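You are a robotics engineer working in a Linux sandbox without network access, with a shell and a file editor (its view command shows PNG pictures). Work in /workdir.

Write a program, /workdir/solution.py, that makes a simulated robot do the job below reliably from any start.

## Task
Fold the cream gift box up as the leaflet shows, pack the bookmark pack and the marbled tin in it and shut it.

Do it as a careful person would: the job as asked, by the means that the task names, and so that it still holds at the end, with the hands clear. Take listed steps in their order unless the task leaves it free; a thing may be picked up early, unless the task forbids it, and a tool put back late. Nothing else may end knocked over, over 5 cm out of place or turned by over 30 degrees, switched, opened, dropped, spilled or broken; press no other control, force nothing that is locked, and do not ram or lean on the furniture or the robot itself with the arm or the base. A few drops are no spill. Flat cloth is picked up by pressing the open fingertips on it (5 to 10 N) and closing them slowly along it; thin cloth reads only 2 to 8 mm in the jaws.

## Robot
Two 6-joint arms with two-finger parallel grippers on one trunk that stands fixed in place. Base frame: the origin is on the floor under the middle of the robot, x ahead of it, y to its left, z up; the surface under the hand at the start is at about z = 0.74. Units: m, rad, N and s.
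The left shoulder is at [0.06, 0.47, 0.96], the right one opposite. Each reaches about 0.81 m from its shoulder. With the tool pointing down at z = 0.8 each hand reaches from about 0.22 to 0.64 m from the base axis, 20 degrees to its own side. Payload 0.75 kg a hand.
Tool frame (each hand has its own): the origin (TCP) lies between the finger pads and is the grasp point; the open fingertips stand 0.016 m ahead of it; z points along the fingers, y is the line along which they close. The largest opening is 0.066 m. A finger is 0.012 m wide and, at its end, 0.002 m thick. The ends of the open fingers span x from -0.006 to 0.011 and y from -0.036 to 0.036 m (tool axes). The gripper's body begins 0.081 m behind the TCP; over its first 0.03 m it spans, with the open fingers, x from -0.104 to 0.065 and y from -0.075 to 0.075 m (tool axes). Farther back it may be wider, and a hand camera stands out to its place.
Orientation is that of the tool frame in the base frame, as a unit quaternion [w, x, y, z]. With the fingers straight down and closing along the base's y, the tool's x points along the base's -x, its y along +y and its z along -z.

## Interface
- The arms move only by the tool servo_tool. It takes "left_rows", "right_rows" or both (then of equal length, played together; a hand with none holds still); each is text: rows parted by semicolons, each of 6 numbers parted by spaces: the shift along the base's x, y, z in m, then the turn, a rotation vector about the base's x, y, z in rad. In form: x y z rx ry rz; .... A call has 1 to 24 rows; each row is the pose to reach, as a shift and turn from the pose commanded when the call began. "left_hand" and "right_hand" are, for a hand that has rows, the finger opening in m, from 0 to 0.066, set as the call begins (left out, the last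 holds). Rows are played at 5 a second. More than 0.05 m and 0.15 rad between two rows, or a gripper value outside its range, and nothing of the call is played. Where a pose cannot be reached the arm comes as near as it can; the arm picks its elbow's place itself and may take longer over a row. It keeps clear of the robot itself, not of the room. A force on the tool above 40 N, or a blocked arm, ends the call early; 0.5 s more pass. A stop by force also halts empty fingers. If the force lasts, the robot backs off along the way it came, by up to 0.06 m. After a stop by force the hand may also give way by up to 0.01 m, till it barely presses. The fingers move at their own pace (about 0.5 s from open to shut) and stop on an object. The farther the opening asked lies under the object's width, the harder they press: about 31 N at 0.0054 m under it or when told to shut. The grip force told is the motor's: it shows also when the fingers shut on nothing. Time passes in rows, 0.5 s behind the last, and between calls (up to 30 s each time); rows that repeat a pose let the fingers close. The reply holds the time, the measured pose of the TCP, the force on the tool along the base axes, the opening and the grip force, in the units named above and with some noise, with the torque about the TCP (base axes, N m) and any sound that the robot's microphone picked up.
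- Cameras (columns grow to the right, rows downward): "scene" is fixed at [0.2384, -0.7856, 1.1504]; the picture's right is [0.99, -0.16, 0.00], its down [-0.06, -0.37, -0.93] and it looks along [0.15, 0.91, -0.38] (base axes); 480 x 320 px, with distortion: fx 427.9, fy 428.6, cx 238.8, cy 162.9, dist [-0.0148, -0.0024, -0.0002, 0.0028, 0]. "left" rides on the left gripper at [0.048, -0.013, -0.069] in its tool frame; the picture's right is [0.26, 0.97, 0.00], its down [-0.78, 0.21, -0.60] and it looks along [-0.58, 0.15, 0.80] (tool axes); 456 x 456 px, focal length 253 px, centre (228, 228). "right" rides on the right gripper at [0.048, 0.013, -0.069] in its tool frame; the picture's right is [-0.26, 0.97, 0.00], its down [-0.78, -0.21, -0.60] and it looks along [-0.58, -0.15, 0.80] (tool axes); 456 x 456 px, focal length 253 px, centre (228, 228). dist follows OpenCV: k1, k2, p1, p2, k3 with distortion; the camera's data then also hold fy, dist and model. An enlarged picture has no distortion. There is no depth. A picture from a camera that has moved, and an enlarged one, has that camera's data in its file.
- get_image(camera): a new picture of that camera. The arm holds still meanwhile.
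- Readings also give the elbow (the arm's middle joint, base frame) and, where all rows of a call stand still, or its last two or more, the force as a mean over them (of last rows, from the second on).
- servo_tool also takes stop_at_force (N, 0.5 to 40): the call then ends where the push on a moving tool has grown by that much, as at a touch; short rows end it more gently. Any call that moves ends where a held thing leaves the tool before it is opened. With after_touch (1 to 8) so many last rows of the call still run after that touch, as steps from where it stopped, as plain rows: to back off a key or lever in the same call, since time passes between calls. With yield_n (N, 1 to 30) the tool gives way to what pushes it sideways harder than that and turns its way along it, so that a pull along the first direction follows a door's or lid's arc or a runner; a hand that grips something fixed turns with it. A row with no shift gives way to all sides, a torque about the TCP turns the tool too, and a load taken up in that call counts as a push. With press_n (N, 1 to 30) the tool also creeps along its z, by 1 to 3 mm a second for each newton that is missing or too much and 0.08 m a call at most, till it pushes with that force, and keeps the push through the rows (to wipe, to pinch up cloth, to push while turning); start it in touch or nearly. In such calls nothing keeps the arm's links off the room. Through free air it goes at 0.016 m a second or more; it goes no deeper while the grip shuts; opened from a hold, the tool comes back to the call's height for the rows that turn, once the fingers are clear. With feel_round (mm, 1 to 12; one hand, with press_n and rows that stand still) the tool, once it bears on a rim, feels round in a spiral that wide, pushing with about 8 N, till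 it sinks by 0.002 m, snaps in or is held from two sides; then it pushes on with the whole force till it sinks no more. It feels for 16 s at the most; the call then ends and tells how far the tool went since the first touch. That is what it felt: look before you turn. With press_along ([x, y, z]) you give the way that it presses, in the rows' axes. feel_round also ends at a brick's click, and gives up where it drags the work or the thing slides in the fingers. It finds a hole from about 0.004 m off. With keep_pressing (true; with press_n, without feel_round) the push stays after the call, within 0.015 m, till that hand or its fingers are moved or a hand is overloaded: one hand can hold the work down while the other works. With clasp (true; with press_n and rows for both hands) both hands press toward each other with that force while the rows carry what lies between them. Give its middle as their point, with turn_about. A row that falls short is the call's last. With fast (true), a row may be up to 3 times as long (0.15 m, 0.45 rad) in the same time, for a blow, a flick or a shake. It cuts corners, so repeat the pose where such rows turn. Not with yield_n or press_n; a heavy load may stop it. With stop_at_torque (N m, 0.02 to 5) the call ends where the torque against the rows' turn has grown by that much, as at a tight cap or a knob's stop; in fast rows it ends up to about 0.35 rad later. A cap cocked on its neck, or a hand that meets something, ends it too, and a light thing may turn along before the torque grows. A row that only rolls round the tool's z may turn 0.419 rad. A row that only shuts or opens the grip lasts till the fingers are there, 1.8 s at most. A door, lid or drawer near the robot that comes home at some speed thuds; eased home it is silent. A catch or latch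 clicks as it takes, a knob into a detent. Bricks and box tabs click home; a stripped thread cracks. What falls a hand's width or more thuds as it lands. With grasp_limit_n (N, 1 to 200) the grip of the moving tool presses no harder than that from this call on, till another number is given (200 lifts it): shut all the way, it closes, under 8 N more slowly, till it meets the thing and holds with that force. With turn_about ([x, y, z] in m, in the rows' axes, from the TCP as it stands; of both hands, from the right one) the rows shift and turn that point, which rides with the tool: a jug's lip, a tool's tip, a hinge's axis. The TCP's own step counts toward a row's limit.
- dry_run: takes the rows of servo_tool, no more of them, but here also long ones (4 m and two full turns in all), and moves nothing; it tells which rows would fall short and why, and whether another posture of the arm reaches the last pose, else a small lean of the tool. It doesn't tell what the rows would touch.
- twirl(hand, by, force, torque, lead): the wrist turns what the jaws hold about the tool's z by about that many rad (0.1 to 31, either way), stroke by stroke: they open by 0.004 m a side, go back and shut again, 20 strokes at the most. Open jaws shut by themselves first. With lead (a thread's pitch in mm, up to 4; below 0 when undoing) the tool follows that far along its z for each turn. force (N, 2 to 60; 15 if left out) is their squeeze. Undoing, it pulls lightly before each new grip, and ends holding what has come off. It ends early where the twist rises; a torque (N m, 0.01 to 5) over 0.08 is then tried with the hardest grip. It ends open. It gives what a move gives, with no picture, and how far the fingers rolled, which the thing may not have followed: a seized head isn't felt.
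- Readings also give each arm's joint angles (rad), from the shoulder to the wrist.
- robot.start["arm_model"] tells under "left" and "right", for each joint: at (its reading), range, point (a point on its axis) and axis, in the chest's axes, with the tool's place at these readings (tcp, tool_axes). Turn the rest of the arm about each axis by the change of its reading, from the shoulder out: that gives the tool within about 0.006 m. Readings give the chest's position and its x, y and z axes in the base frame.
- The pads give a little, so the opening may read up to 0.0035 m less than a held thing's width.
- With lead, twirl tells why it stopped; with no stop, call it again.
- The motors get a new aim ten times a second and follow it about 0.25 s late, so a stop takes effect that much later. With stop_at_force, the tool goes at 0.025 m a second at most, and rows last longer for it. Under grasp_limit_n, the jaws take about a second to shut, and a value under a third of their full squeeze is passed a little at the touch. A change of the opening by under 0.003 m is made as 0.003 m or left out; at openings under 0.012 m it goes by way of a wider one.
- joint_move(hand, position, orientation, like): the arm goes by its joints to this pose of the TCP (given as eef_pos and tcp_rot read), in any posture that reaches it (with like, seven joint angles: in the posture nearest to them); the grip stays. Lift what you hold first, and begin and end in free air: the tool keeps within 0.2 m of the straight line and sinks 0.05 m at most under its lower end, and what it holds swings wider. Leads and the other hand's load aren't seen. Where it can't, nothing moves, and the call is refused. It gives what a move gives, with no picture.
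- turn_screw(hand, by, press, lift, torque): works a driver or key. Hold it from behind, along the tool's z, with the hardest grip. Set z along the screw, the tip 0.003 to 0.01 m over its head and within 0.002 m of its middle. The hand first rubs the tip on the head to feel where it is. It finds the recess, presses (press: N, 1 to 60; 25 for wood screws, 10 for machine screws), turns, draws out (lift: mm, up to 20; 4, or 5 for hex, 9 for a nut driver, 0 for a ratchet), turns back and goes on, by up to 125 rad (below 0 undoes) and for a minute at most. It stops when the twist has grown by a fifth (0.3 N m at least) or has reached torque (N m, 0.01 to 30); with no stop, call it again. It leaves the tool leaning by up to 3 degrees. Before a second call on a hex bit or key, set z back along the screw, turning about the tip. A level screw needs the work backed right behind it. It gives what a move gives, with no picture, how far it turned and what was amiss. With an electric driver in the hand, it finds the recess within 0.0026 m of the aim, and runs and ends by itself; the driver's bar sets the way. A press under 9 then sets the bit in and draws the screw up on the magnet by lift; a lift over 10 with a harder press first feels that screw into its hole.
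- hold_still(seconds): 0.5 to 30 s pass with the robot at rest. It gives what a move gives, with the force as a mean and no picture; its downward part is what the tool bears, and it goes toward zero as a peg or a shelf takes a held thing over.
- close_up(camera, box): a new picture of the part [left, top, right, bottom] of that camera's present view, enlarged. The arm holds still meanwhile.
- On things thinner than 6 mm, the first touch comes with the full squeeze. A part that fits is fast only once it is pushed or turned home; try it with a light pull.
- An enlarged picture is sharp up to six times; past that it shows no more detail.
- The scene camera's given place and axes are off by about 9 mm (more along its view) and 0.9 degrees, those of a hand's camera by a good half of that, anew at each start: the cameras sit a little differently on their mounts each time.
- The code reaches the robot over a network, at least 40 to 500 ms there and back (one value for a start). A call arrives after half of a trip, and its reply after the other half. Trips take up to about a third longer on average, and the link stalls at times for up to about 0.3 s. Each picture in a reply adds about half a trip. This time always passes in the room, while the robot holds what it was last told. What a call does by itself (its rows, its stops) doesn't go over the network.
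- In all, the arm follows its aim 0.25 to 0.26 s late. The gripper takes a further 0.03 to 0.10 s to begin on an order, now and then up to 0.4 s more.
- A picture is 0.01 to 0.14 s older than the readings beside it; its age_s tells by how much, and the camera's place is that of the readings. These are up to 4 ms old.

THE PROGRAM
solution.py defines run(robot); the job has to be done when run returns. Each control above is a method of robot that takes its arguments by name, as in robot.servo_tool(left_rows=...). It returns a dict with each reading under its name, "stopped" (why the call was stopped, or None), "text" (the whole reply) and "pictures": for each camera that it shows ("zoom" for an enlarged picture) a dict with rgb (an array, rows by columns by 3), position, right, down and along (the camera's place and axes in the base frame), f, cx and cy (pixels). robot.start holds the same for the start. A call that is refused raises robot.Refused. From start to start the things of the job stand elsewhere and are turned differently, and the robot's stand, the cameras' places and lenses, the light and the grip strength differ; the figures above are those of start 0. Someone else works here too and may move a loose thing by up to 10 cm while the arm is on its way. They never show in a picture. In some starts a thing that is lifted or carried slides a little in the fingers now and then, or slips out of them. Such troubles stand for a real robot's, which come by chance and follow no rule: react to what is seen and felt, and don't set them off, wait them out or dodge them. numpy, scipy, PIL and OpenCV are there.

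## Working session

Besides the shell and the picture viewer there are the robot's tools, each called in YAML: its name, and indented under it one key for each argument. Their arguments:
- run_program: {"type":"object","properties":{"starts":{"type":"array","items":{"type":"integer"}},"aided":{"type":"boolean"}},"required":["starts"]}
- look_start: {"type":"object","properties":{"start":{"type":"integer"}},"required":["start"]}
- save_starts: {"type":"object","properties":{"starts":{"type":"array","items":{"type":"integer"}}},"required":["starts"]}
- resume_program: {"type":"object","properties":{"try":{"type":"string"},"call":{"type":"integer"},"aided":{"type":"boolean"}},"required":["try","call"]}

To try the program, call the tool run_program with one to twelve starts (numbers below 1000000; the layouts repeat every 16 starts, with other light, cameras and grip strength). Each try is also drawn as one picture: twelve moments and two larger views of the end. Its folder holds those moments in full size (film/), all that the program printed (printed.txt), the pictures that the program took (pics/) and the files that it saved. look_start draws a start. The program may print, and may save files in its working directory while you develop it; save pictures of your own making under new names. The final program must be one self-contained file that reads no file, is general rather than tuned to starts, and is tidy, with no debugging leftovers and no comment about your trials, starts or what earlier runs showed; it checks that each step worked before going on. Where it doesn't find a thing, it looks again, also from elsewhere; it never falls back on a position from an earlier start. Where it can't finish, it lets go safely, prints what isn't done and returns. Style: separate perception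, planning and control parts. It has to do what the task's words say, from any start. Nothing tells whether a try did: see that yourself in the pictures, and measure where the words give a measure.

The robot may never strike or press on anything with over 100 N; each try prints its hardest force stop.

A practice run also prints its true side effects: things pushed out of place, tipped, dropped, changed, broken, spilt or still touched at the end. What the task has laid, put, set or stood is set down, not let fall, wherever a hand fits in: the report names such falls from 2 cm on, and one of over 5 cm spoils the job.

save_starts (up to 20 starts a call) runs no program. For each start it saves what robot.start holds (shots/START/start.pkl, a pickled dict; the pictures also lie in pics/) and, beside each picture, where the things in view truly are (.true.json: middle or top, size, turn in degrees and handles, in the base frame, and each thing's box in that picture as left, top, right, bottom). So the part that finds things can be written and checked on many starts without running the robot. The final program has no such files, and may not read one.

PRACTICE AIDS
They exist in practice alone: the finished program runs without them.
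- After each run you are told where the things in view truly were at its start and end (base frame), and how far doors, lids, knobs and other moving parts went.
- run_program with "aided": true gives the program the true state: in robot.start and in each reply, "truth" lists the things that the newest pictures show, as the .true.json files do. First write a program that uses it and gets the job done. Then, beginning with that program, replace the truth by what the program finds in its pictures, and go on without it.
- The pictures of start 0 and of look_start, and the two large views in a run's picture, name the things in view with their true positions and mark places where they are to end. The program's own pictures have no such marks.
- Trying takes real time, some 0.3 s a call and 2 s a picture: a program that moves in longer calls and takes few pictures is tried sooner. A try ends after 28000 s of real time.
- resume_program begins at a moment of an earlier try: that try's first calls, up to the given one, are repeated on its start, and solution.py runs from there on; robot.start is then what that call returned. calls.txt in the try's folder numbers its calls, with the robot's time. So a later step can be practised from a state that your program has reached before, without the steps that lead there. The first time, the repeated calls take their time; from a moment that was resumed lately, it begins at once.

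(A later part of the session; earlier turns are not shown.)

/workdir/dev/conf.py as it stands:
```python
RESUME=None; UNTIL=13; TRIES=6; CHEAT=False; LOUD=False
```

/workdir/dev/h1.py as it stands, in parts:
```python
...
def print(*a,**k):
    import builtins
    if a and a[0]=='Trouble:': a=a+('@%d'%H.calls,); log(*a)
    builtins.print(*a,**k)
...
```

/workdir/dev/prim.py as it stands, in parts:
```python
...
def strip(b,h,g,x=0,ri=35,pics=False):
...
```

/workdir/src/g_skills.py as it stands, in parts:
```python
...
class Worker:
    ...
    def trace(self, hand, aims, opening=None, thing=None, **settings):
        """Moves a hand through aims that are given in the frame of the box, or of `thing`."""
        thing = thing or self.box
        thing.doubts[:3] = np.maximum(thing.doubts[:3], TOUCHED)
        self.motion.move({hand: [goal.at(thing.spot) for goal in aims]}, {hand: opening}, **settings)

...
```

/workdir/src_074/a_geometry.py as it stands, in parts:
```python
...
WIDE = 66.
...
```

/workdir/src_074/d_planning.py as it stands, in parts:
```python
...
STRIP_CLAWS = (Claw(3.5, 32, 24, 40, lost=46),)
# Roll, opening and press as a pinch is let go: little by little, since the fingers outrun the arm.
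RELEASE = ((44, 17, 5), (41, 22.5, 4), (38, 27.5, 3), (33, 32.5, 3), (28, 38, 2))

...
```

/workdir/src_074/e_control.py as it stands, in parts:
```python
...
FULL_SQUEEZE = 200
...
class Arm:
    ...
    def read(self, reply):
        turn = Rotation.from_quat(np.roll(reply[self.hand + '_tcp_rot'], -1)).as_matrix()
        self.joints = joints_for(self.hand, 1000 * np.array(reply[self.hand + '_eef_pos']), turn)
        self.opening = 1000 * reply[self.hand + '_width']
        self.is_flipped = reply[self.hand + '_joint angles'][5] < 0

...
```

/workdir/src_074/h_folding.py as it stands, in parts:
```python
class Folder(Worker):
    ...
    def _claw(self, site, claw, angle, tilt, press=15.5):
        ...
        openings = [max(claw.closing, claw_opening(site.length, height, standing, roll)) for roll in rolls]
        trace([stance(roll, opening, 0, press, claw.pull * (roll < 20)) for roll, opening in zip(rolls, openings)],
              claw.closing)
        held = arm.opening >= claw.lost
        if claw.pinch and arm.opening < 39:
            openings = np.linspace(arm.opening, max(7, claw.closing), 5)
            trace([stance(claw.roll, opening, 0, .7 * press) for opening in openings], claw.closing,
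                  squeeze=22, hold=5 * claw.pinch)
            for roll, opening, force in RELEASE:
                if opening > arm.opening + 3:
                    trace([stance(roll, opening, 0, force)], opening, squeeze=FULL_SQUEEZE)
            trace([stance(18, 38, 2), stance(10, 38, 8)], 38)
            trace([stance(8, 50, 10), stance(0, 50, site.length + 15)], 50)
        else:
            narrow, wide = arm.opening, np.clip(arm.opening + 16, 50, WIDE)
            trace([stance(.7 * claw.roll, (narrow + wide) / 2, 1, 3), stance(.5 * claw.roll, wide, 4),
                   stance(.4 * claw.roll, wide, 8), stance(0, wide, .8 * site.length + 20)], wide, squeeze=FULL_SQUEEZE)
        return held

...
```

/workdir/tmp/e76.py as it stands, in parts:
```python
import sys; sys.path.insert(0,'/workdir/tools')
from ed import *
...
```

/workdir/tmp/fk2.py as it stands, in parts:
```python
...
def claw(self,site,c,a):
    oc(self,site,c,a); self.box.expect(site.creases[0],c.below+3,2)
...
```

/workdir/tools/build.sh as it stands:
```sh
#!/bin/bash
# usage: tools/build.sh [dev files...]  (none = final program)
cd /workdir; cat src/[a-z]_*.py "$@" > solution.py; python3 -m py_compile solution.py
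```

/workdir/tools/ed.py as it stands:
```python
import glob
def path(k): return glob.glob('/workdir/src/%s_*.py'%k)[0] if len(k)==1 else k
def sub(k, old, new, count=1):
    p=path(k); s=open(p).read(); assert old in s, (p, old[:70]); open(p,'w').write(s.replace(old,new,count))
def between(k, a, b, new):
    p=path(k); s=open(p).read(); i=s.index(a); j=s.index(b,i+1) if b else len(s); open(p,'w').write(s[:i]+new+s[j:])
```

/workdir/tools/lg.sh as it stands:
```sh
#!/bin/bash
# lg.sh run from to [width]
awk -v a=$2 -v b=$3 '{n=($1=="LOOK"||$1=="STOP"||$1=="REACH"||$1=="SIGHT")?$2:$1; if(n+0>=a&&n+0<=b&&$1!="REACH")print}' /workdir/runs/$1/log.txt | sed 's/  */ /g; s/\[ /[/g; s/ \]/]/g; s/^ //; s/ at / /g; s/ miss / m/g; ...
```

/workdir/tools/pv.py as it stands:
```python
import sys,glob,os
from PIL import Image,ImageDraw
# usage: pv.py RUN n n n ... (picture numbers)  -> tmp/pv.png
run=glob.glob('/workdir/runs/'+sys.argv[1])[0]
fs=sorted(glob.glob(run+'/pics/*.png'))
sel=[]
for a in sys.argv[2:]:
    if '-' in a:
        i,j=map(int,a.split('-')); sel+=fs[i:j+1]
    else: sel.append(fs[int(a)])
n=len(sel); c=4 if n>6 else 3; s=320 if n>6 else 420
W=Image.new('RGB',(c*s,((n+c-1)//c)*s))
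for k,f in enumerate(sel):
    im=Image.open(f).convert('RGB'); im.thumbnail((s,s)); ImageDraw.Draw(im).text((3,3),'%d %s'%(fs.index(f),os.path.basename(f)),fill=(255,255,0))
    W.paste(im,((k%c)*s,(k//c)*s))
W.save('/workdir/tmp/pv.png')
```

```bash
cd /workdir
ls runs/074_start85/pics | grep png | tr '\n' ' ' | tail -c 900; echo; ls runs/074_start85/film; awk 'NR>1{print $1,$2,$2-p,$4} {p=$2}' runs/074_start85/calls.txt | sed -n '335,400p' | tr '\n' ';'
```

```text
ht.png 113_right.png 116_right.png 122_left.png 126_left.png 129_left.png 133_left.png 142_left.png 151_left.png 160_left.png 175_left.png 179_left.png 188_left.png 196_left.png 205_left.png 221_left.png 224_left.png 233_left.png 236_left.png 242_left.png 246_left.png 249_left.png 265_left.png 269_left.png 280_left.png 288_right.png 301_right.png 305_right.png 314_right.png 321_right.png 324_right.png 359_right.png 365_left.png 373_left.png 389_left.png 392_left.png 395_left.png 399_left.png 402_left.png 407_left.png 410_left.png 414_left.png 417_left.png 420_left.png 426_left.png 429_left.png 432_left.png 435_left.png 438_left.png 444_left.png 447_left.png 450_left.png 453_left.png 456_left.png 462_left.png 465_left.png 468_left.png 471_left.png 474_left.png 480_left.png 483_left.png 486_left.png 489_left.png 492_left.png 498_left.png 501_left.png 504_left.png 507_left.png 510_left.png 
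00_0s.png
01_32s.png
02_58s.png
03_105s.png
04_151s.png
05_215s.png
06_271s.png
07_373s.png
08_518s.png
09_694s.png
10_782s.png
11_916s.png
336 587.2 0.9 servo_tool;337 588.7 1.5 servo_tool;338 590.5 1.8 servo_tool;339 591.6 1.1 servo_tool;340 593.9 2.3 servo_tool;341 595.2 1.3 servo_tool;342 597.0 1.8 servo_tool;343 598.3 1.3 servo_tool;344 598.5 0.2 get_image;345 601.7 3.2 servo_tool;346 603.0 1.3 servo_tool;347 603.2 0.2 get_image;348 610.1 6.9 servo_tool;349 611.4 1.3 servo_tool;350 611.6 0.2 get_image;351 620.1 8.5 servo_tool;352 621.3 1.2 servo_tool;353 621.5 0.2 get_image;354 632.7 11.2 servo_tool;355 634.0 1.3 servo_tool;356 634.1 0.1 get_image;357 643.1 9 servo_tool;358 644.3 1.2 servo_tool;359 646.3 2 servo_tool;360 647.6 1.3 servo_tool;361 647.8 0.2 get_image;362 650.5 2.7 servo_tool;363 651.7 1.2 servo_tool;364 651.9 0.2 get_image;365 658.2 6.3 servo_tool;366 659.5 1.3 servo_tool;367 659.7 0.2 get_image;368 667.8 8.1 servo_tool;369 669.0 1.2 servo_tool;370 669.2 0.2 get_image;371 679.9 10.7 servo_tool;372 681.2 1.3 servo_tool;373 681.3 0.1 get_image;374 689.0 7.7 servo_tool;375 690.3 1.3 servo_tool;376 692.2 1.9 servo_tool;377 693.6 1.4 servo_tool;378 693.8 0.2 get_image;379 696.6 2.8 servo_tool;380 697.9 1.3 servo_tool;381 698.0 0.1 get_image;382 704.3 6.3 servo_tool;383 705.6 1.3 servo_tool;384 705.8 0.2 get_image;385 713.1 7.3 servo_tool;386 714.4 1.3 servo_tool;387 714.6 0.2 get_image;388 725.3 10.7 servo_tool;389 726.6 1.3 servo_tool;390 726.8 0.2 get_image;391 735.1 8.3 servo_tool;392 736.4 1.3 servo_tool;393 738.3 1.9 servo_tool;394 739.5 1.2 servo_tool;395 739.7 0.2 get_image;396 742.5 2.8 servo_tool;397 743.8 1.3 servo_tool;398 743.9 0.1 get_image;399 750.6 6.7 servo_tool;400 751.9 1.3 servo_tool;401 752.0 0.1 get_image;
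```

View /workdir/runs/074_start85/film.png

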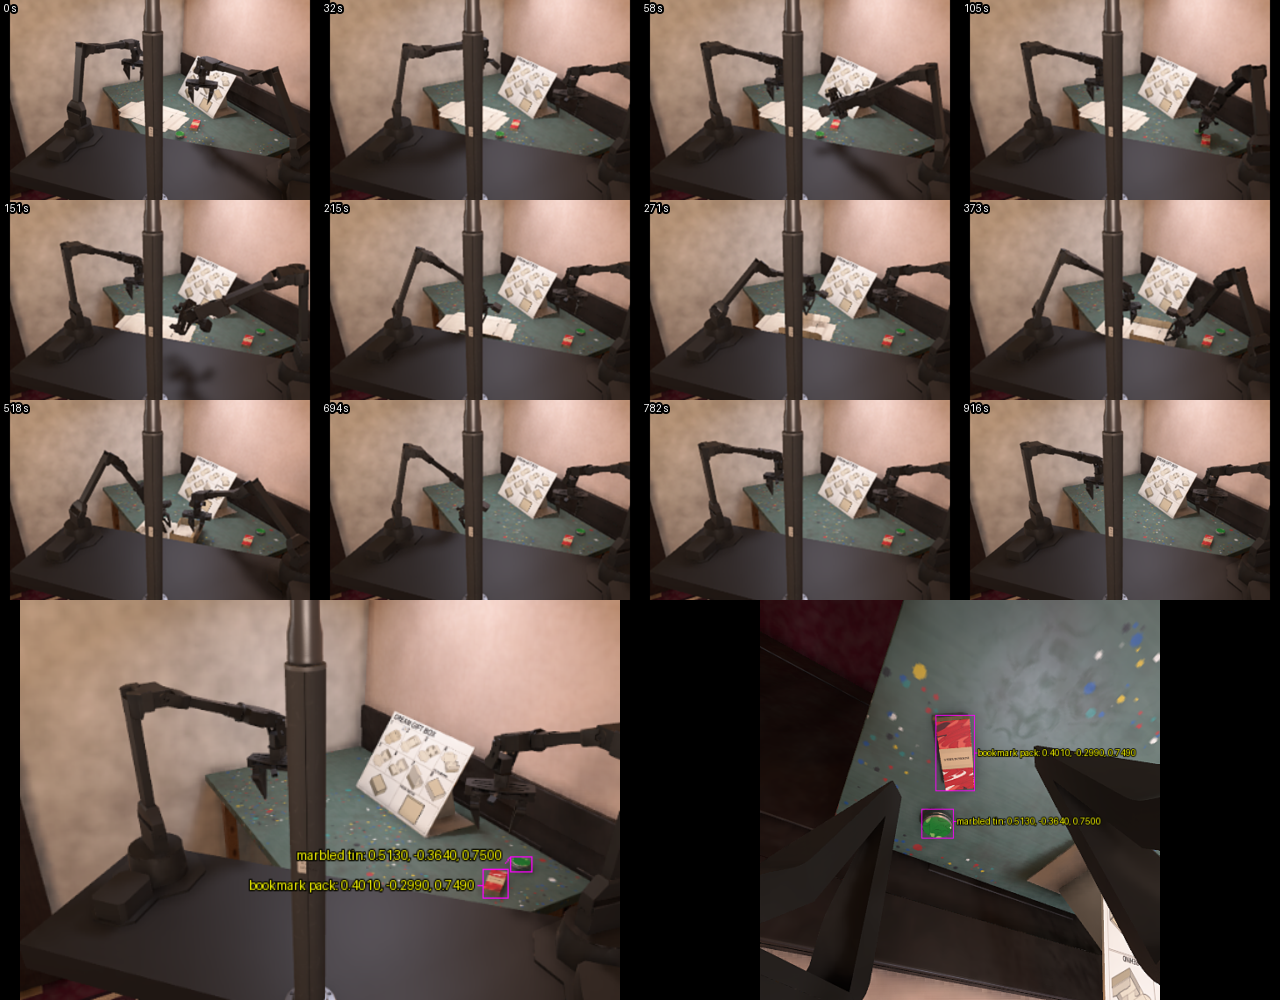

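```bash
cd /workdir; awk 'NR>1{printf "%s %s %.1f %s;", $1,$2,$2-p,substr($4,1,3)} {p=$2}' runs/074_start85/calls.txt | tr ';' '\n' | sed -n '305,345p' | tr '\n' ';'; ls runs/074_start85/pics/*.png | grep -n '359_right'; n=$(ls runs/074_start85/pics/*.png | grep -n '359_right' | cut -d: -f1); python3 tools/pv.py 074_start85 $((n-1))-$((n+4))
```

```text
306 527.1 2.1 ser;307 529.0 1.9 ser;308 530.1 1.1 ser;309 532.2 2.1 ser;310 533.5 1.3 ser;311 534.7 1.2 ser;312 537.6 2.9 ser;313 538.9 1.3 ser;314 540.6 1.7 ser;315 541.9 1.3 ser;316 542.0 0.1 get;317 556.3 14.3 ser;318 557.6 1.3 ser;319 559.5 1.9 ser;320 561.0 1.5 ser;321 561.1 0.1 get;322 562.9 1.8 ser;323 564.6 1.7 ser;324 566.1 1.5 ser;325 568.1 2.0 ser;326 570.1 2.0 ser;327 571.2 1.1 ser;328 572.5 1.3 ser;329 572.7 0.2 get;330 574.7 2.0 ser;331 576.6 1.9 ser;332 578.1 1.5 ser;333 579.9 1.8 ser;334 585.4 5.5 ser;335 586.3 0.9 ser;336 587.2 0.9 ser;337 588.7 1.5 ser;338 590.5 1.8 ser;339 591.6 1.1 ser;340 593.9 2.3 ser;341 595.2 1.3 ser;342 597.0 1.8 ser;343 598.3 1.3 ser;344 598.5 0.2 get;345 601.7 3.2 ser;346 603.0 1.3 ser;57:runs/074_start85/pics/359_right.png
```

View /workdir/tmp/pv.png

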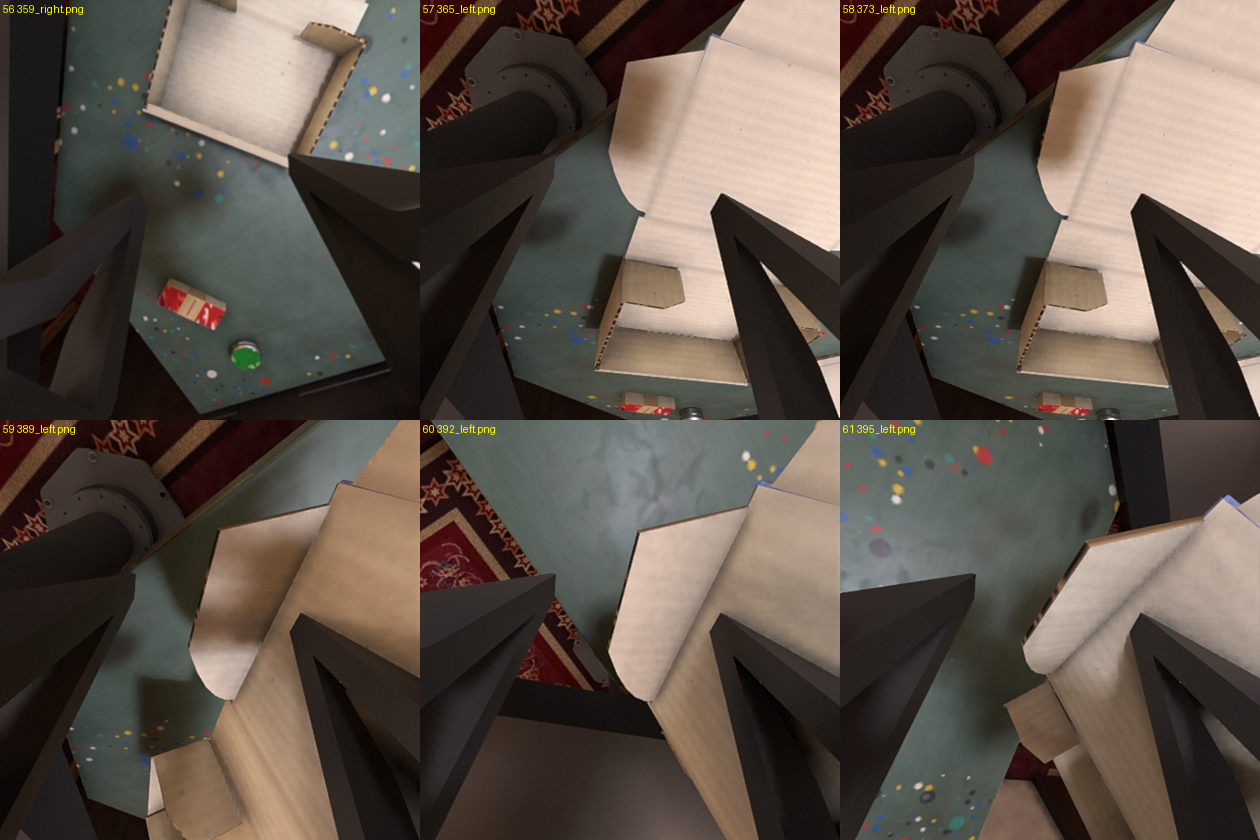

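```bash
cd /workdir; cat > tmp/pf.py <<'EOF'
import glob,re,sys,numpy as np
pat=re.compile(r'\s*(\d+) t\d+ L n(\d+) at \[(.*?)\] miss \[(.*?)\] w([\d.]+) F\[(.*?)\] g(\d+)')
for r in sorted(glob.glob('/workdir/runs/'+sys.argv[1])):
    L=[pat.match(l) for l in open(r+'/log.txt')]; L=[m for m in L if m]
    for i,m in enumerate(L):
        if int(m.group(2))>=24 and float(m.group(5))<30:
            f=lambda m:np.array(m.group(6).split(),float); p=lambda m,g:np.array(m.group(g).split(),float)
            print(r[-2:],m.group(1).rjust(3),'y%3.0f'%p(m,3)[1],' | '.join('w%2.0f F%2.0f z%2.0f m%+.0f'%(float(k.group(5)),np.linalg.norm(f(k)),f(k)[2],p(k,4)[2]) for k in L[i-1:i+4]))
EOF
python3 tmp/pf.py '073_*'; grep -h STOP runs/07[013]_*/log.txt runs/069_*/log.txt | grep -v 'left the tool' | cut -c1-60
```

```text
61 169 y  2 w21 F25 z23 m-2 | w20 F17 z16 m-2 | w20 F17 z16 m-2 | w26 F13 z10 m-2 | w31 F12 z10 m-1
61 210 y 14 w22 F19 z18 m+1 | w18 F 3 z 3 m+2 | w18 F16 z15 m-0 | w22 F11 z11 m-0 | w26 F11 z11 m-1
61 211 y 15 w18 F 3 z 3 m+2 | w18 F16 z15 m-0 | w22 F11 z11 m-0 | w26 F11 z11 m-1 | w31 F 9 z 9 m-1
61 374 y185 w32 F17 z17 m-2 | w 3 F25 z21 m+2 | w 3 F25 z21 m+2 | w15 F13 z11 m-1 | w21 F13 z12 m-0
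61 390 y186 w 7 F14 z14 m-5 | w 7 F19 z17 m-0 | w 7 F19 z17 m-0 | w16 F14 z11 m-2 | w22 F11 z10 m-1
61 417 y184 w 9 F13 z13 m-9 | w 8 F15 z14 m+1 | w 8 F15 z14 m+1 | w16 F12 z12 m+1 | w22 F13 z12 m+1
66 157 y  3 w21 F20 z19 m-1 | w20 F14 z13 m-1 | w20 F13 z12 m-1 | w27 F12 z 8 m-1 | w32 F13 z10 m-1
66 198 y 15 w22 F19 z17 m+2 | w18 F 3 z 3 m+3 | w19 F18 z18 m+1 | w22 F11 z11 m+0 | w26 F10 z10 m-0
66 352 y190 w29 F16 z16 m-2 | w 7 F26 z21 m+1 | w 7 F25 z20 m+1 | w16 F14 z13 m+1 | w21 F14 z13 m+1
66 379 y188 w 8 F10 z10 m-10 | w 8 F16 z16 m+1 | w 8 F15 z15 m+1 | w16 F15 z14 m+0 | w22 F16 z14 m+1
67  74 y-74 w16 F 3 z 3 m+0 | w16 F16 z12 m+1 | w15 F18 z13 m+1 | w16 F19 z13 m+1 | w16 F13 z-6 m-1
67 164 y  2 w22 F20 z20 m+0 | w20 F18 z16 m-0 | w20 F18 z16 m-0 | w27 F13 z10 m-0 | w32 F12 z10 m-0
67 205 y 14 w24 F18 z17 m+2 | w20 F15 z14 m+0 | w20 F15 z14 m+0 | w27 F12 z11 m+0 | w32 F11 z 9 m+0
67 365 y189 w37 F15 z15 m-1 | w 7 F20 z16 m-0 | w 7 F20 z16 m-0 | w16 F13 z12 m-1 | w21 F13 z12 m-0
67 400 y185 w22 F19 z18 m+2 | w 7 F13 z12 m+0 | w 7 F13 z13 m+0 | w16 F10 z10 m+0 | w22 F10 z10 m+0
68 125 y  3 w22 F29 z25 m+0 | w19 F16 z16 m-1 | w19 F16 z15 m-1 | w22 F14 z12 m-1 | w27 F13 z10 m-1
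68 167 y 15 w22 F16 z16 m+1 | w18 F 2 z 2 m+3 | w19 F16 z15 m+1 | w23 F13 z13 m+0 | w27 F12 z12 m-0
68 168 y 15 w18 F 2 z 2 m+3 | w19 F16 z15 m+1 | w23 F13 z13 m+0 | w27 F12 z12 m-0 | w31 F11 z11 m+0
68 326 y188 w34 F17 z17 m-2 | w 7 F23 z20 m-0 | w 7 F22 z19 m-0 | w16 F15 z14 m-0 | w21 F14 z13 m+0
68 353 y184 w17 F12 z12 m-6 | w 4 F18 z18 m+6 | w 4 F18 z18 m+6 | w17 F10 z10 m+1 | w22 F 7 z 7 m+1
68 369 y183 w 7 F12 z12 m-8 | w 6 F12 z11 m-0 | w 6 F12 z11 m-0 | w16 F 9 z 9 m+0 | w22 F 9 z 9 m+0
70 138 y  1 w20 F25 z21 m-0 | w19 F19 z16 m-1 | w19 F19 z16 m-1 | w21 F15 z 9 m-1 | w27 F12 z 8 m-1
70 180 y 13 w22 F18 z16 m+2 | w20 F 1 z 0 m+4 | w18 F15 z15 m+1 | w22 F12 z12 m+1 | w26 F11 z11 m+0
70 181 y 13 w20 F 1 z 0 m+4 | w18 F15 z15 m+1 | w22 F12 z12 m+1 | w26 F11 z11 m+0 | w32 F11 z11 m+0
70 332 y189 w35 F24 z23 m+2 | w 7 F21 z17 m+1 | w 7 F22 z19 m+1 | w16 F15 z14 m+0 | w21 F13 z12 m+1
70 359 y185 w30 F15 z15 m-2 | w 8 F15 z14 m+1 | w 8 F15 z14 m+1 | w16 F10 z10 m+1 | w22 F13 z12 m+1
71 174 y  2 w19 F19 z18 m-2 | w16 F 1 z-0 m-2 | w18 F18 z17 m-2 | w18 F18 z17 m-2 | w20 F14 z13 m-1
71 175 y  3 w16 F 1 z-0 m-2 | w18 F18 z17 m-2 | w18 F18 z17 m-2 | w20 F14 z13 m-1 | w26 F14 z12 m-1
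71 190 y  4 w19 F17 z16 m-3 | w18 F 3 z 2 m+0 | w18 F24 z22 m-1 | w22 F15 z14 m-1 | w26 F14 z12 m-1
71 232 y 13 w25 F24 z24 m+0 | w20 F16 z15 m-0 | w20 F14 z14 m-1 | w27 F 9 z 9 m-0 | w32 F12 z11 m-0
71 405 y189 w36 F21 z21 m-1 | w 7 F23 z19 m-0 | w 7 F22 z18 m-0 | w16 F14 z12 m-1 | w21 F13 z13 m+0
71 432 y184 w37 F19 z19 m+0 | w 8 F13 z12 m+1 | w 8 F14 z13 m+1 | w16 F16 z14 m+1 | w21 F13 z12 m+1
72 129 y  1 w22 F19 z19 m-1 | w20 F15 z15 m-1 | w20 F15 z14 m-1 | w26 F13 z10 m-1 | w31 F13 z11 m-1
72 170 y 13 w25 F20 z20 m+2 | w20 F 1 z 1 m+4 | w19 F17 z16 m+1 | w22 F10 z10 m+0 | w26 F12 z12 m-0
72 171 y 14 w20 F 1 z 1 m+4 | w19 F17 z16 m+1 | w22 F10 z10 m+0 | w26 F12 z12 m-0 | w31 F12 z12 m-0
72 328 y187 w32 F19 z19 m-1 | w 2 F23 z18 m+0 | w 2 F27 z20 m-0 | w15 F13 z12 m-0 | w21 F13 z11 m+1
72 344 y186 w16 F18 z18 m-2 | w 7 F23 z20 m+2 | w 7 F25 z21 m+2 | w15 F15 z11 m+0 | w21 F14 z12 m+1
72 371 y183 w25 F17 z16 m-4 | w 8 F13 z12 m+0 | w 8 F14 z13 m+0 | w16 F10 z10 m-0 | w22 F10 z10 m+0
74  65 y-69 w16 F 8 z 4 m+0 | w16 F14 z 8 m-0 | w16 F15 z 9 m-0 | w16 F15 z 8 m-0 | w16 F18 z-7 m-4
74 183 y  3 w22 F25 z22 m-2 | w20 F19 z16 m-2 | w19 F19 z16 m-2 | w21 F11 z 9 m-2 | w26 F12 z 9 m-2
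74 249 y 17 w21 F16 z14 m-1 | w18 F14 z13 m-1 | w18 F13 z12 m-1 | w22 F10 z10 m-1 | w26 F 8 z 8 m-1
74 443 y188 w21 F20 z20 m-0 | w 7 F19 z16 m-1 | w 7 F18 z16 m-1 | w16 F14 z11 m-1 | w21 F12 z12 m-1
74 473 y183 w 9 F12 z12 m-10 | w 7 F13 z13 m-1 | w 7 F14 z14 m-1 | w16 F12 z12 m-1 | w21 F11 z10 m-1
76 113 y  4 w22 F26 z23 m-1 | w20 F18 z15 m-1 | w20 F17 z14 m-1 | w27 F13 z 8 m-1 | w32 F12 z 7 m-1
76 154 y 14 w23 F17 z16 m+1 | w18 F 3 z 3 m+2 | w17 F14 z14 m+1 | w23 F11 z11 m-0 | w27 F10 z10 m-0
76 155 y 14 w18 F 3 z 3 m+2 | w17 F14 z14 m+1 | w23 F11 z11 m-0 | w27 F10 z10 m-0 | w32 F10 z10 m-1
76 339 y192 w36 F18 z18 m-1 | w 7 F25 z20 m-0 | w 7 F25 z20 m-0 | w16 F15 z14 m-1 | w21 F15 z14 m-0
76 366 y187 w37 F19 z19 m+0 | w 8 F14 z14 m+0 | w 8 F14 z14 m+0 | w16 F12 z12 m-0 | w22 F12 z12 m+0
77 160 y  4 w22 F21 z19 m+1 | w20 F21 z16 m-0 | w20 F21 z16 m-0 | w26 F13 z10 m-0 | w31 F12 z 9 m-0
77 201 y 15 w20 F17 z15 m+2 | w19 F13 z13 m+2 | w19 F14 z14 m+2 | w23 F 8 z 8 m+2 | w27 F10 z10 m+1
77 371 y184 w30 F17 z16 m-2 | w 2 F25 z20 m+2 | w 2 F24 z20 m+2 | w15 F13 z11 m-1 | w20 F12 z11 m+0
77 387 y184 w12 F16 z16 m-2 | w 7 F19 z16 m+1 | w 7 F18 z16 m+1 | w16 F13 z10 m-0 | w21 F13 z 9 m-0
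77 414 y183 w31 F18 z18 m-0 | w 7 F14 z13 m+2 | w 7 F15 z13 m+2 | w15 F 8 z 8 m+1 | w21 F 8 z 8 m+0
78 113 y  3 w21 F23 z20 m-1 | w19 F16 z12 m-2 | w19 F16 z12 m-2 | w22 F11 z 8 m-2 | w27 F14 z 9 m-2
78 155 y 15 w22 F17 z15 m-1 | w17 F 3 z 2 m+2 | w18 F16 z14 m-0 | w22 F11 z11 m-1 | w26 F10 z10 m-1
78 156 y 17 w17 F 3 z 2 m+2 | w18 F16 z14 m-0 | w22 F11 z11 m-1 | w26 F10 z10 m-1 | w31 F12 z12 m-1
79 151 y  4 w21 F24 z21 m-0 | w19 F19 z14 m-1 | w19 F18 z14 m-1 | w22 F12 z10 m-0 | w27 F12 z 6 m-1
79 193 y 14 w22 F19 z18 m+2 | w16 F 4 z 1 m+4 | w18 F18 z17 m+1 | w18 F18 z17 m+1 | w22 F13 z13 m+1
79 194 y 14 w16 F 4 z 1 m+4 | w18 F18 z17 m+1 | w18 F18 z17 m+1 | w22 F13 z13 m+1 | w27 F10 z10 m+0
79 348 y190 w36 F17 z17 m+0 | w 7 F23 z19 m+1 | w 7 F23 z19 m+1 | w16 F16 z15 m+0 | w21 F16 z15 m+1
79 375 y188 w33 F17 z16 m-0 | w 8 F15 z15 m+1 | w 8 F14 z14 m+1 | w16 F 9 z 9 m+1 | w21 F 9 z 9 m+1
STOP 312 row 3 (left hand):  41 N (the readings are from aft
STOP 179 row 2 (left hand):  40 N (the readings are from aft
STOP 57 row 4 (right hand):  40 N (the readings are from aft
STOP 74 row 5 (right hand):  40 N (the readings are from aft
STOP 59 row 1 (right hand):  40 N (the readings are from aft
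STOP 319 row 2 (right hand):  40 N (the readings are from af
STOP 168 row 2 (left hand):  40 N (the readings are from aft
```

```bash
cd /workdir; for f in $(grep -l 'STOP.*[0-9] N' runs/07[013]_*/log.txt runs/069_*/log.txt); do r=$(basename $(dirname $f)); for n in $(grep 'STOP.*[0-9] N' $f | awk '{print $2}'); do [ $r = 073_start79 ] && continue; echo "$r $n"; tools/lg.sh $r $((n-3)) $((n+1)) 200 | sed 's/| .*//' | grep -v STOP | cut -c1-150; done; done; for r in 074_start89 074_start90; do echo $r; awk 'NR>1{printf "%s:%.1f%s ", $1,$2-p,($4=="get_image"?"*":"")} {p=$2}' runs/$r/calls.txt | fold -w 4000 > tmp/$r.t; done; wc -c tmp/074_start*.t
```

```text
070_start49 312
309 t543 L n4 [-96.6 186. 2.1] m[1.3 1. 1.] w59.0 F[-2. 1. 21.] g9 
310 t546 L n6 [-86.3 186.3 20.3] m[8.7 1.3 19.2] w42.0 F[-4. 0. 22.] g7 
311 t547 L n24 [-89. 186.2 21.4] m[-8.2 1.2 1.2] w29.5 F[5. -1. 7.] g12 
312 t548 L n23 [-82.4 182.3 26.] m[6.6 -3.9 4.5] w20.9 F[11. -6. 4.] g6 
313 t550 L n1 [-81.5 183.1 31.9] m[0.9 0.9 5.9] w11.9 F[9. -7. 4.] g19 
070_start51 179
176 t293 L n24 [-66.7 2.3 8.7] m[-4.8 2.3 -1.8] w19.4 F[-6. 3. 17.] g6 
177 t294 L n1 [-66.7 2.3 8.7] m[-4.8 2.3 -1.8] w19.4 F[-6. 3. 17.] g6 
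178 t296 L n1 [-70. 2.2 10.] m[-8.1 2.2 -0.5] w25.9 F[5. -3. 12.] g0 
179 t297 L n5 [-72. 0.6 13.9] m[-5.9 0.6 1.9] w32.4 F[-3. 1. 2.] g0 
180 t298 L n1 [-72. 0.8 13.9] m[-0. 0.2 0.] w30.2 F[6. -6. -4.] g1 
069_start32 59
56 t110 L n24 [114.4 -81.1 2.5] m[-9.6 -12.2 -0.5] w16.1 F[-2. -7. 12.] g0 R n24 [-26.2 172.2 3.6] m[13.9 -0.5 -0.4] w15.9 F[12. 9. 10.] g0 
57 t111 L n1 [115.1 -80.2 2.4] m[-9. -11.4 -0.6] w16.1 F[-0. -7. 13.] g0 R n1 [-30.9 170.4 3.7] m[9.2 -2.3 -0.2] w15.5 F[11. 7. 10.] g0 
58 t112 L n2 [116.7 -78.3 2.4] m[-7.4 -9.4 -0.6] w15.9 F[-2. -3. 10.] g0 R n2 [-40.1 166.8 3.1] m[0. -5.8 -0.8] w15.7 F[18. 6. 22.] g0 
59 t113 L n1 [117.2 -78.2 2.6] m[-6.9 -9.3 -0.4] w15.9 F[-0. -1. 2.] g0 R n1 [-41.2 166.2 3.6] m[-1.1 -6.5 -0.4] w15.9 F[-1. -3. 4.] g0 
60 t114 L n1 [117.5 -79.1 3.1] m[0.3 -0.9 -1.5] w15.9 F[-3. 6. -6.] g0 
069_start34 319
316 t539 R n3 [99.9 -104.6 30.7] m[-0.5 0.3 0.7] w30.2 F[2. 1. 3.] g0 
317 t540 R n3 [96.9 -104.7 29.3] m[-0.4 0.3 -0.7] w4.1 F[14. 9. 1.] g0 
318 t547 R n24 [61.7 -34.7 36.2] m[-1.7 -2.7 6.2] w4.5 F[-3. -4. 3.] g2 
319 t548 R n2 [64.8 -26.2 51.7] m[1.4 5.7 21.7] w4.7 F[-11. -11. -2.] g21 
320 t549 L n1 [-1. 105.2 7.3] m[-0.2 0.9 -1.7] w59.9 F[-0. 1. -6.] g0 
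069_start37 168
165 t252 L n24 [-68.7 1.5 10.7] m[-2.6 1.5 0.2] w18.6 F[-3. 1. 17.] g6 
166 t253 L n1 [-68.7 1.5 10.7] m[-2.6 1.5 0.2] w18.6 F[-3. 1. 18.] g5 
167 t254 L n1 [-72.5 1.8 12.2] m[-2.1 1.8 0.2] w25.7 F[6. -4. 11.] g0 
168 t255 L n5 [-75.2 0.6 16.2] m[3.3 0.6 2.1] w37.3 F[-7. 6. 6.] g0 
169 t256 L n1 [-76. 0.7 15.7] m[-0.9 0.1 -2.5] w31.3 F[10. -7. -4.] g1 
074_start89
074_start90
3976 tmp/074_start89.t
5971 tmp/074_start90.t
9947 total
```

```bash
cd /workdir; python3 - <<'EOF'
import re
for r in ('89','90'):
    t=open('tmp/074_start%s.t'%r).read().replace('\n','').split()
    d=[(int(x.split(':')[0]),float(x.split(':')[1].strip('*')),'*' in x) for x in t]
    # print segments between images, in compact form
    segs=[];cur=[]
    for n,dt,im in d:
        if im: segs.append((n,cur)); cur=[]
        else: cur.append(dt)
    print(r,' '.join('[%d:%s]'%(n,','.join('%.1f'%x for x in c)) for n,c in segs if len(c)>=9))
EOF
```

```text
89 [109:1.3,1.6,1.4,1.7,0.8,0.8,1.9,1.0,2.0,1.2,1.8,1.2] [152:1.2,2.0,1.8,1.9,5.5,0.8,1.3,0.8,0.8,0.8,1.2,1.2,1.0,1.3] [193:1.8,2.0,1.8,1.8,5.5,0.8,1.3,1.3,1.4,1.2,1.2,1.1,1.2] [207:1.9,1.7,1.4,1.5,1.4,1.4,1.6,1.8,1.1,1.2] [222:3.6,1.4,1.5,1.2,1.3,5.2,3.1,2.4,1.4,1.6,1.3] [235:1.8,1.2,5.3,3.1,2.0,2.5,1.4,1.8,1.3] [268:3.4,1.2,1.4,1.2,1.2,4.9,3.0,2.6,1.5,1.6,1.3] [327:2.8,1.2,3.0,1.2,1.4,2.6,1.9,0.8,0.8,1.3,1.2,1.2,1.0,1.6,1.0,1.4,1.0,1.3,1.0,2.0,2.4,2.2,2.3,2.2,2.2,2.2,1.9,1.8,2.0,1.0,1.6,1.2,1.3,2.9,1.2,1.7,1.2] [356:2.0,1.8,1.4,1.9,5.5,0.7,1.4,1.3,0.8,1.3,1.3,1.3,1.1,1.1,1.2] [383:1.7,2.0,1.4,1.8,5.5,0.8,1.3,1.3,1.3,1.4,1.3,1.2,1.2,1.0,1.2] [418:2.9,1.2,1.4,1.6,3.4,1.8,3.8,1.9,1.8,1.6,1.8,1.2] [491:3.0,1.3,1.6,1.2,1.4,2.4,2.1,1.2,1.2,1.1,1.4,1.4,1.2,1.2,1.1,0.8,1.0,1.4,1.8,1.6,1.6,1.2,1.4,1.2]
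90 [170:1.5,2.0,1.4,1.9,5.5,0.8,1.3,1.3,1.4,1.2,1.4,1.0,1.2] [185:2.0,2.1,1.4,2.0,5.4,0.8,1.3,1.4,1.3,1.3,1.2,1.2,1.0,1.2] [200:2.0,2.0,1.5,1.7,5.5,0.8,0.8,1.3,0.9,0.8,1.2,1.2,1.0,1.2] [215:1.9,2.0,1.4,2.5,5.4,0.8,0.8,0.8,1.3,0.9,1.2,1.2,1.0,1.2] [230:1.9,2.1,1.4,1.8,5.4,0.8,1.4,1.3,0.8,0.8,1.2,1.3,1.2,1.2] [300:1.8,2.0,1.5,2.3,1.4,5.4,1.4,1.3,1.3,1.4,1.2,1.2,1.0,1.2,1.0,1.3] [340:1.8,1.2,3.0,1.2,1.4,1.3,1.2,5.2,3.0,2.4,1.5,1.8,1.2] [351:3.7,1.2,1.7,4.2,3.1,2.1,1.9,1.4,1.6,1.2] [370:1.8,1.2,4.4,0.9,2.0,1.0,0.8,2.3,1.0,2.2,1.2,2.6,1.2,2.7,1.2] [400:2.4,1.2,2.9,1.4,1.4,1.2,1.2,3.4,3.0,2.6,1.8,1.5,1.2,1.2] [436:3.3,1.2,1.4,1.3,1.8,2.9,0.8,1.9,1.0,0.8,1.6,1.0,2.6,1.3,2.0,1.2,1.8,1.3] [463:3.2,1.2,1.4,1.2,1.2,1.8,3.6,3.1,2.4,1.4,1.4,1.2] [476:1.6,1.2,4.9,1.7,2.5,2.7,1.4,1.5,1.2] [520:2.5,1.2,2.6,1.2,1.4,2.5,1.8,0.8,0.8,0.8,1.2,1.0,1.0,1.6,1.0,1.4,1.0,1.5,1.0,2.0,2.4,2.2,2.2,2.3,2.0,1.8,1.0,1.6,1.3,1.2,2.8,1.2,1.6,1.2] [549:2.0,1.8,1.4,2.3,5.5,0.8,0.8,1.3,1.4,1.3,1.3,1.2,1.2,1.0,1.2] [576:1.7,1.9,1.4,2.1,5.4,0.8,0.8,1.3,0.8,0.8,1.3,1.2,1.2,1.3,1.2] [592:1.7,2.1,1.5,2.3,5.4,0.8,1.3,0.8,1.3,1.3,1.3,1.3,1.2,1.0,1.2] [608:2.2,1.2,1.1,1.6,1.4,1.9,2.1,1.0,1.2] [661:2.9,1.2,1.4,1.6,3.0,1.8,3.9,1.8,1.6,1.6,1.4,1.2] [736:2.8,1.2,1.7,1.2,1.4,2.4,2.0,1.2,1.2,1.0,1.5,1.4,1.2,1.3,1.0,0.8,1.0,1.2,1.9,1.5,1.7,1.2,1.8,1.3]
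```

```bash
cd /workdir; cat > tmp/e77.py <<'EOF'
import sys; sys.path.insert(0,'/workdir/tools')
from ed import *
sub('d','''# Roll, opening and press as a pinch is let go: little by little, since the fingers outrun the arm.
''','''# Roll, opening and press as a pinch is let go. The fingers outrun the arm and would dig into the
# card, so they open little by little, and the arm gives way to them beforehand.
''')
sub('h','''            for roll, opening, force in RELEASE:
                if opening > arm.opening + 3:
                    trace([stance(roll, opening, 0, force)], opening, squeeze=FULL_SQUEEZE)
''','''            stages = [stage for stage in RELEASE if stage[1] > arm.opening + 3]
            trace([stance(claw.roll, (arm.opening + stages[0][1]) / 2 + 1, 0, 3.5)])
            for roll, opening, force in stages:
                trace([stance(roll, opening + 2.5, 0, force)], opening, squeeze=FULL_SQUEEZE)
''')
EOF
python3 tmp/e77.py; sed -n 18,62p src/h_folding.py
```

```text
                    tilts.append(tilts.pop(0))
        raise Trouble('the %s does not stay up' % name)

    def _claw(self, site, claw, angle, tilt, press=15.5):
        """One finger stands on the card. The other closes on the panel's edge, and the hand rolls.
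        Tells whether the fingers got a hold."""
        arm = self.arms['left']
        reach, height = site.length * heading(angle)
        inset = min(60 - reach, claw.inset)
        stance = lambda *state: claw_aim(site, inset, *state)
        trace = lambda aims, opening=None, **settings: self.trace('left', aims, opening, **settings)
        self.box.expect_between(site.creases[0], angle - 4, 104 if claw.pinch else angle + 40)
        for name, crease in self.box.creases.items():
            if crease.parent in site.creases:
                self.box.expect(name, self.box[name] - 7 * bool(claw.pinch), 2.4 + 3 * bool(claw.pinch))
        trace([stance(tilt, WIDE, height + 20)])
        trace([stance(tilt, WIDE, *stage) for stage in ((10, 0), (6, 0), (0, 0), (0, press / 2), (0, press))], step=20)
        least = inset + reach - 13 if angle < 8 else claw.closing
        for tilt in tilt + np.arange(4.):
            trace([stance(tilt, inset + reach, 0, press, claw.pull)], least, squeeze=9 + .8 * claw.pull, hold=3)
            if arm.opening < 62:
                break
        if angle < 8 and arm.opening < least + 2.5:
            trace([stance(tilt, arm.opening, lift) for lift in (2, 25)])
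            return False
        standing = arm.opening - reach
        rolls = np.linspace(tilt, claw.roll, 1 + int(np.ceil((claw.roll - tilt) / 8.2)))[1:]
        openings = [max(claw.closing, claw_opening(site.length, height, standing, roll)) for roll in rolls]
        trace([stance(roll, opening, 0, press, claw.pull * (roll < 20)) for roll, opening in zip(rolls, openings)],
              claw.closing)
        held = arm.opening >= claw.lost
        if claw.pinch and arm.opening < 39:
            openings = np.linspace(arm.opening, max(7, claw.closing), 5)
            trace([stance(claw.roll, opening, 0, .7 * press) for opening in openings], claw.closing,
                  squeeze=22, hold=5 * claw.pinch)
            stages = [stage for stage in RELEASE if stage[1] > arm.opening + 3]
            trace([stance(claw.roll, (arm.opening + stages[0][1]) / 2 + 1, 0, 3.5)])
            for roll, opening, force in stages:
                trace([stance(roll, opening + 2.5, 0, force)], opening, squeeze=FULL_SQUEEZE)
            trace([stance(18, 38, 2), stance(10, 38, 8)], 38)
            trace([stance(8, 50, 10), stance(0, 50, site.length + 15)], 50)
        else:
            narrow, wide = arm.opening, np.clip(arm.opening + 16, 50, WIDE)
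            trace([stance(.7 * claw.roll, (narrow + wide) / 2, 1, 3), stance(.5 * claw.roll, wide, 4),
                   stance(.4 * claw.roll, wide, 8), stance(0, wide, .8 * site.length + 20)], wide, squeeze=FULL_SQUEEZE)
```

```bash
cd /workdir; cat > tmp/e78.py <<'EOF'
import sys; sys.path.insert(0,'/workdir/tools')
from ed import *
between('h','        held = arm.opening >= claw.lost','            trace([stance(18, 38, 2)','''        held, pinching = arm.opening >= claw.lost, claw.pinch and arm.opening < 39
        if pinching:
            openings = np.linspace(arm.opening, max(7, claw.closing), 5)
            trace([stance(claw.roll, opening, 0, .7 * press) for opening in openings], claw.closing,
                  squeeze=22, hold=5 * claw.pinch)
        trace([stance(claw.roll, openings[-1] + 5, 0, 3.5)], arm.opening + 3.2 if arm.opening > 12 else None)
        if pinching:
            for roll, opening, force in RELEASE:
                if opening > arm.opening + 3:
                    trace([stance(roll, opening + 2.5, 0, force)], opening, squeeze=FULL_SQUEEZE)
''')
sub('h','np.clip(arm.opening + 16, 50, WIDE)','np.clip(arm.opening + 13, 50, WIDE)')
EOF
python3 tmp/e78.py; sed -i 's/UNTIL=13/UNTIL=9/; s/TRIES=6/TRIES=8/' dev/conf.py; cat dev/conf.py; tools/build.sh dev/h1.py
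```

```text
RESUME=None; UNTIL=9; TRIES=8; CHEAT=False; LOUD=False
```

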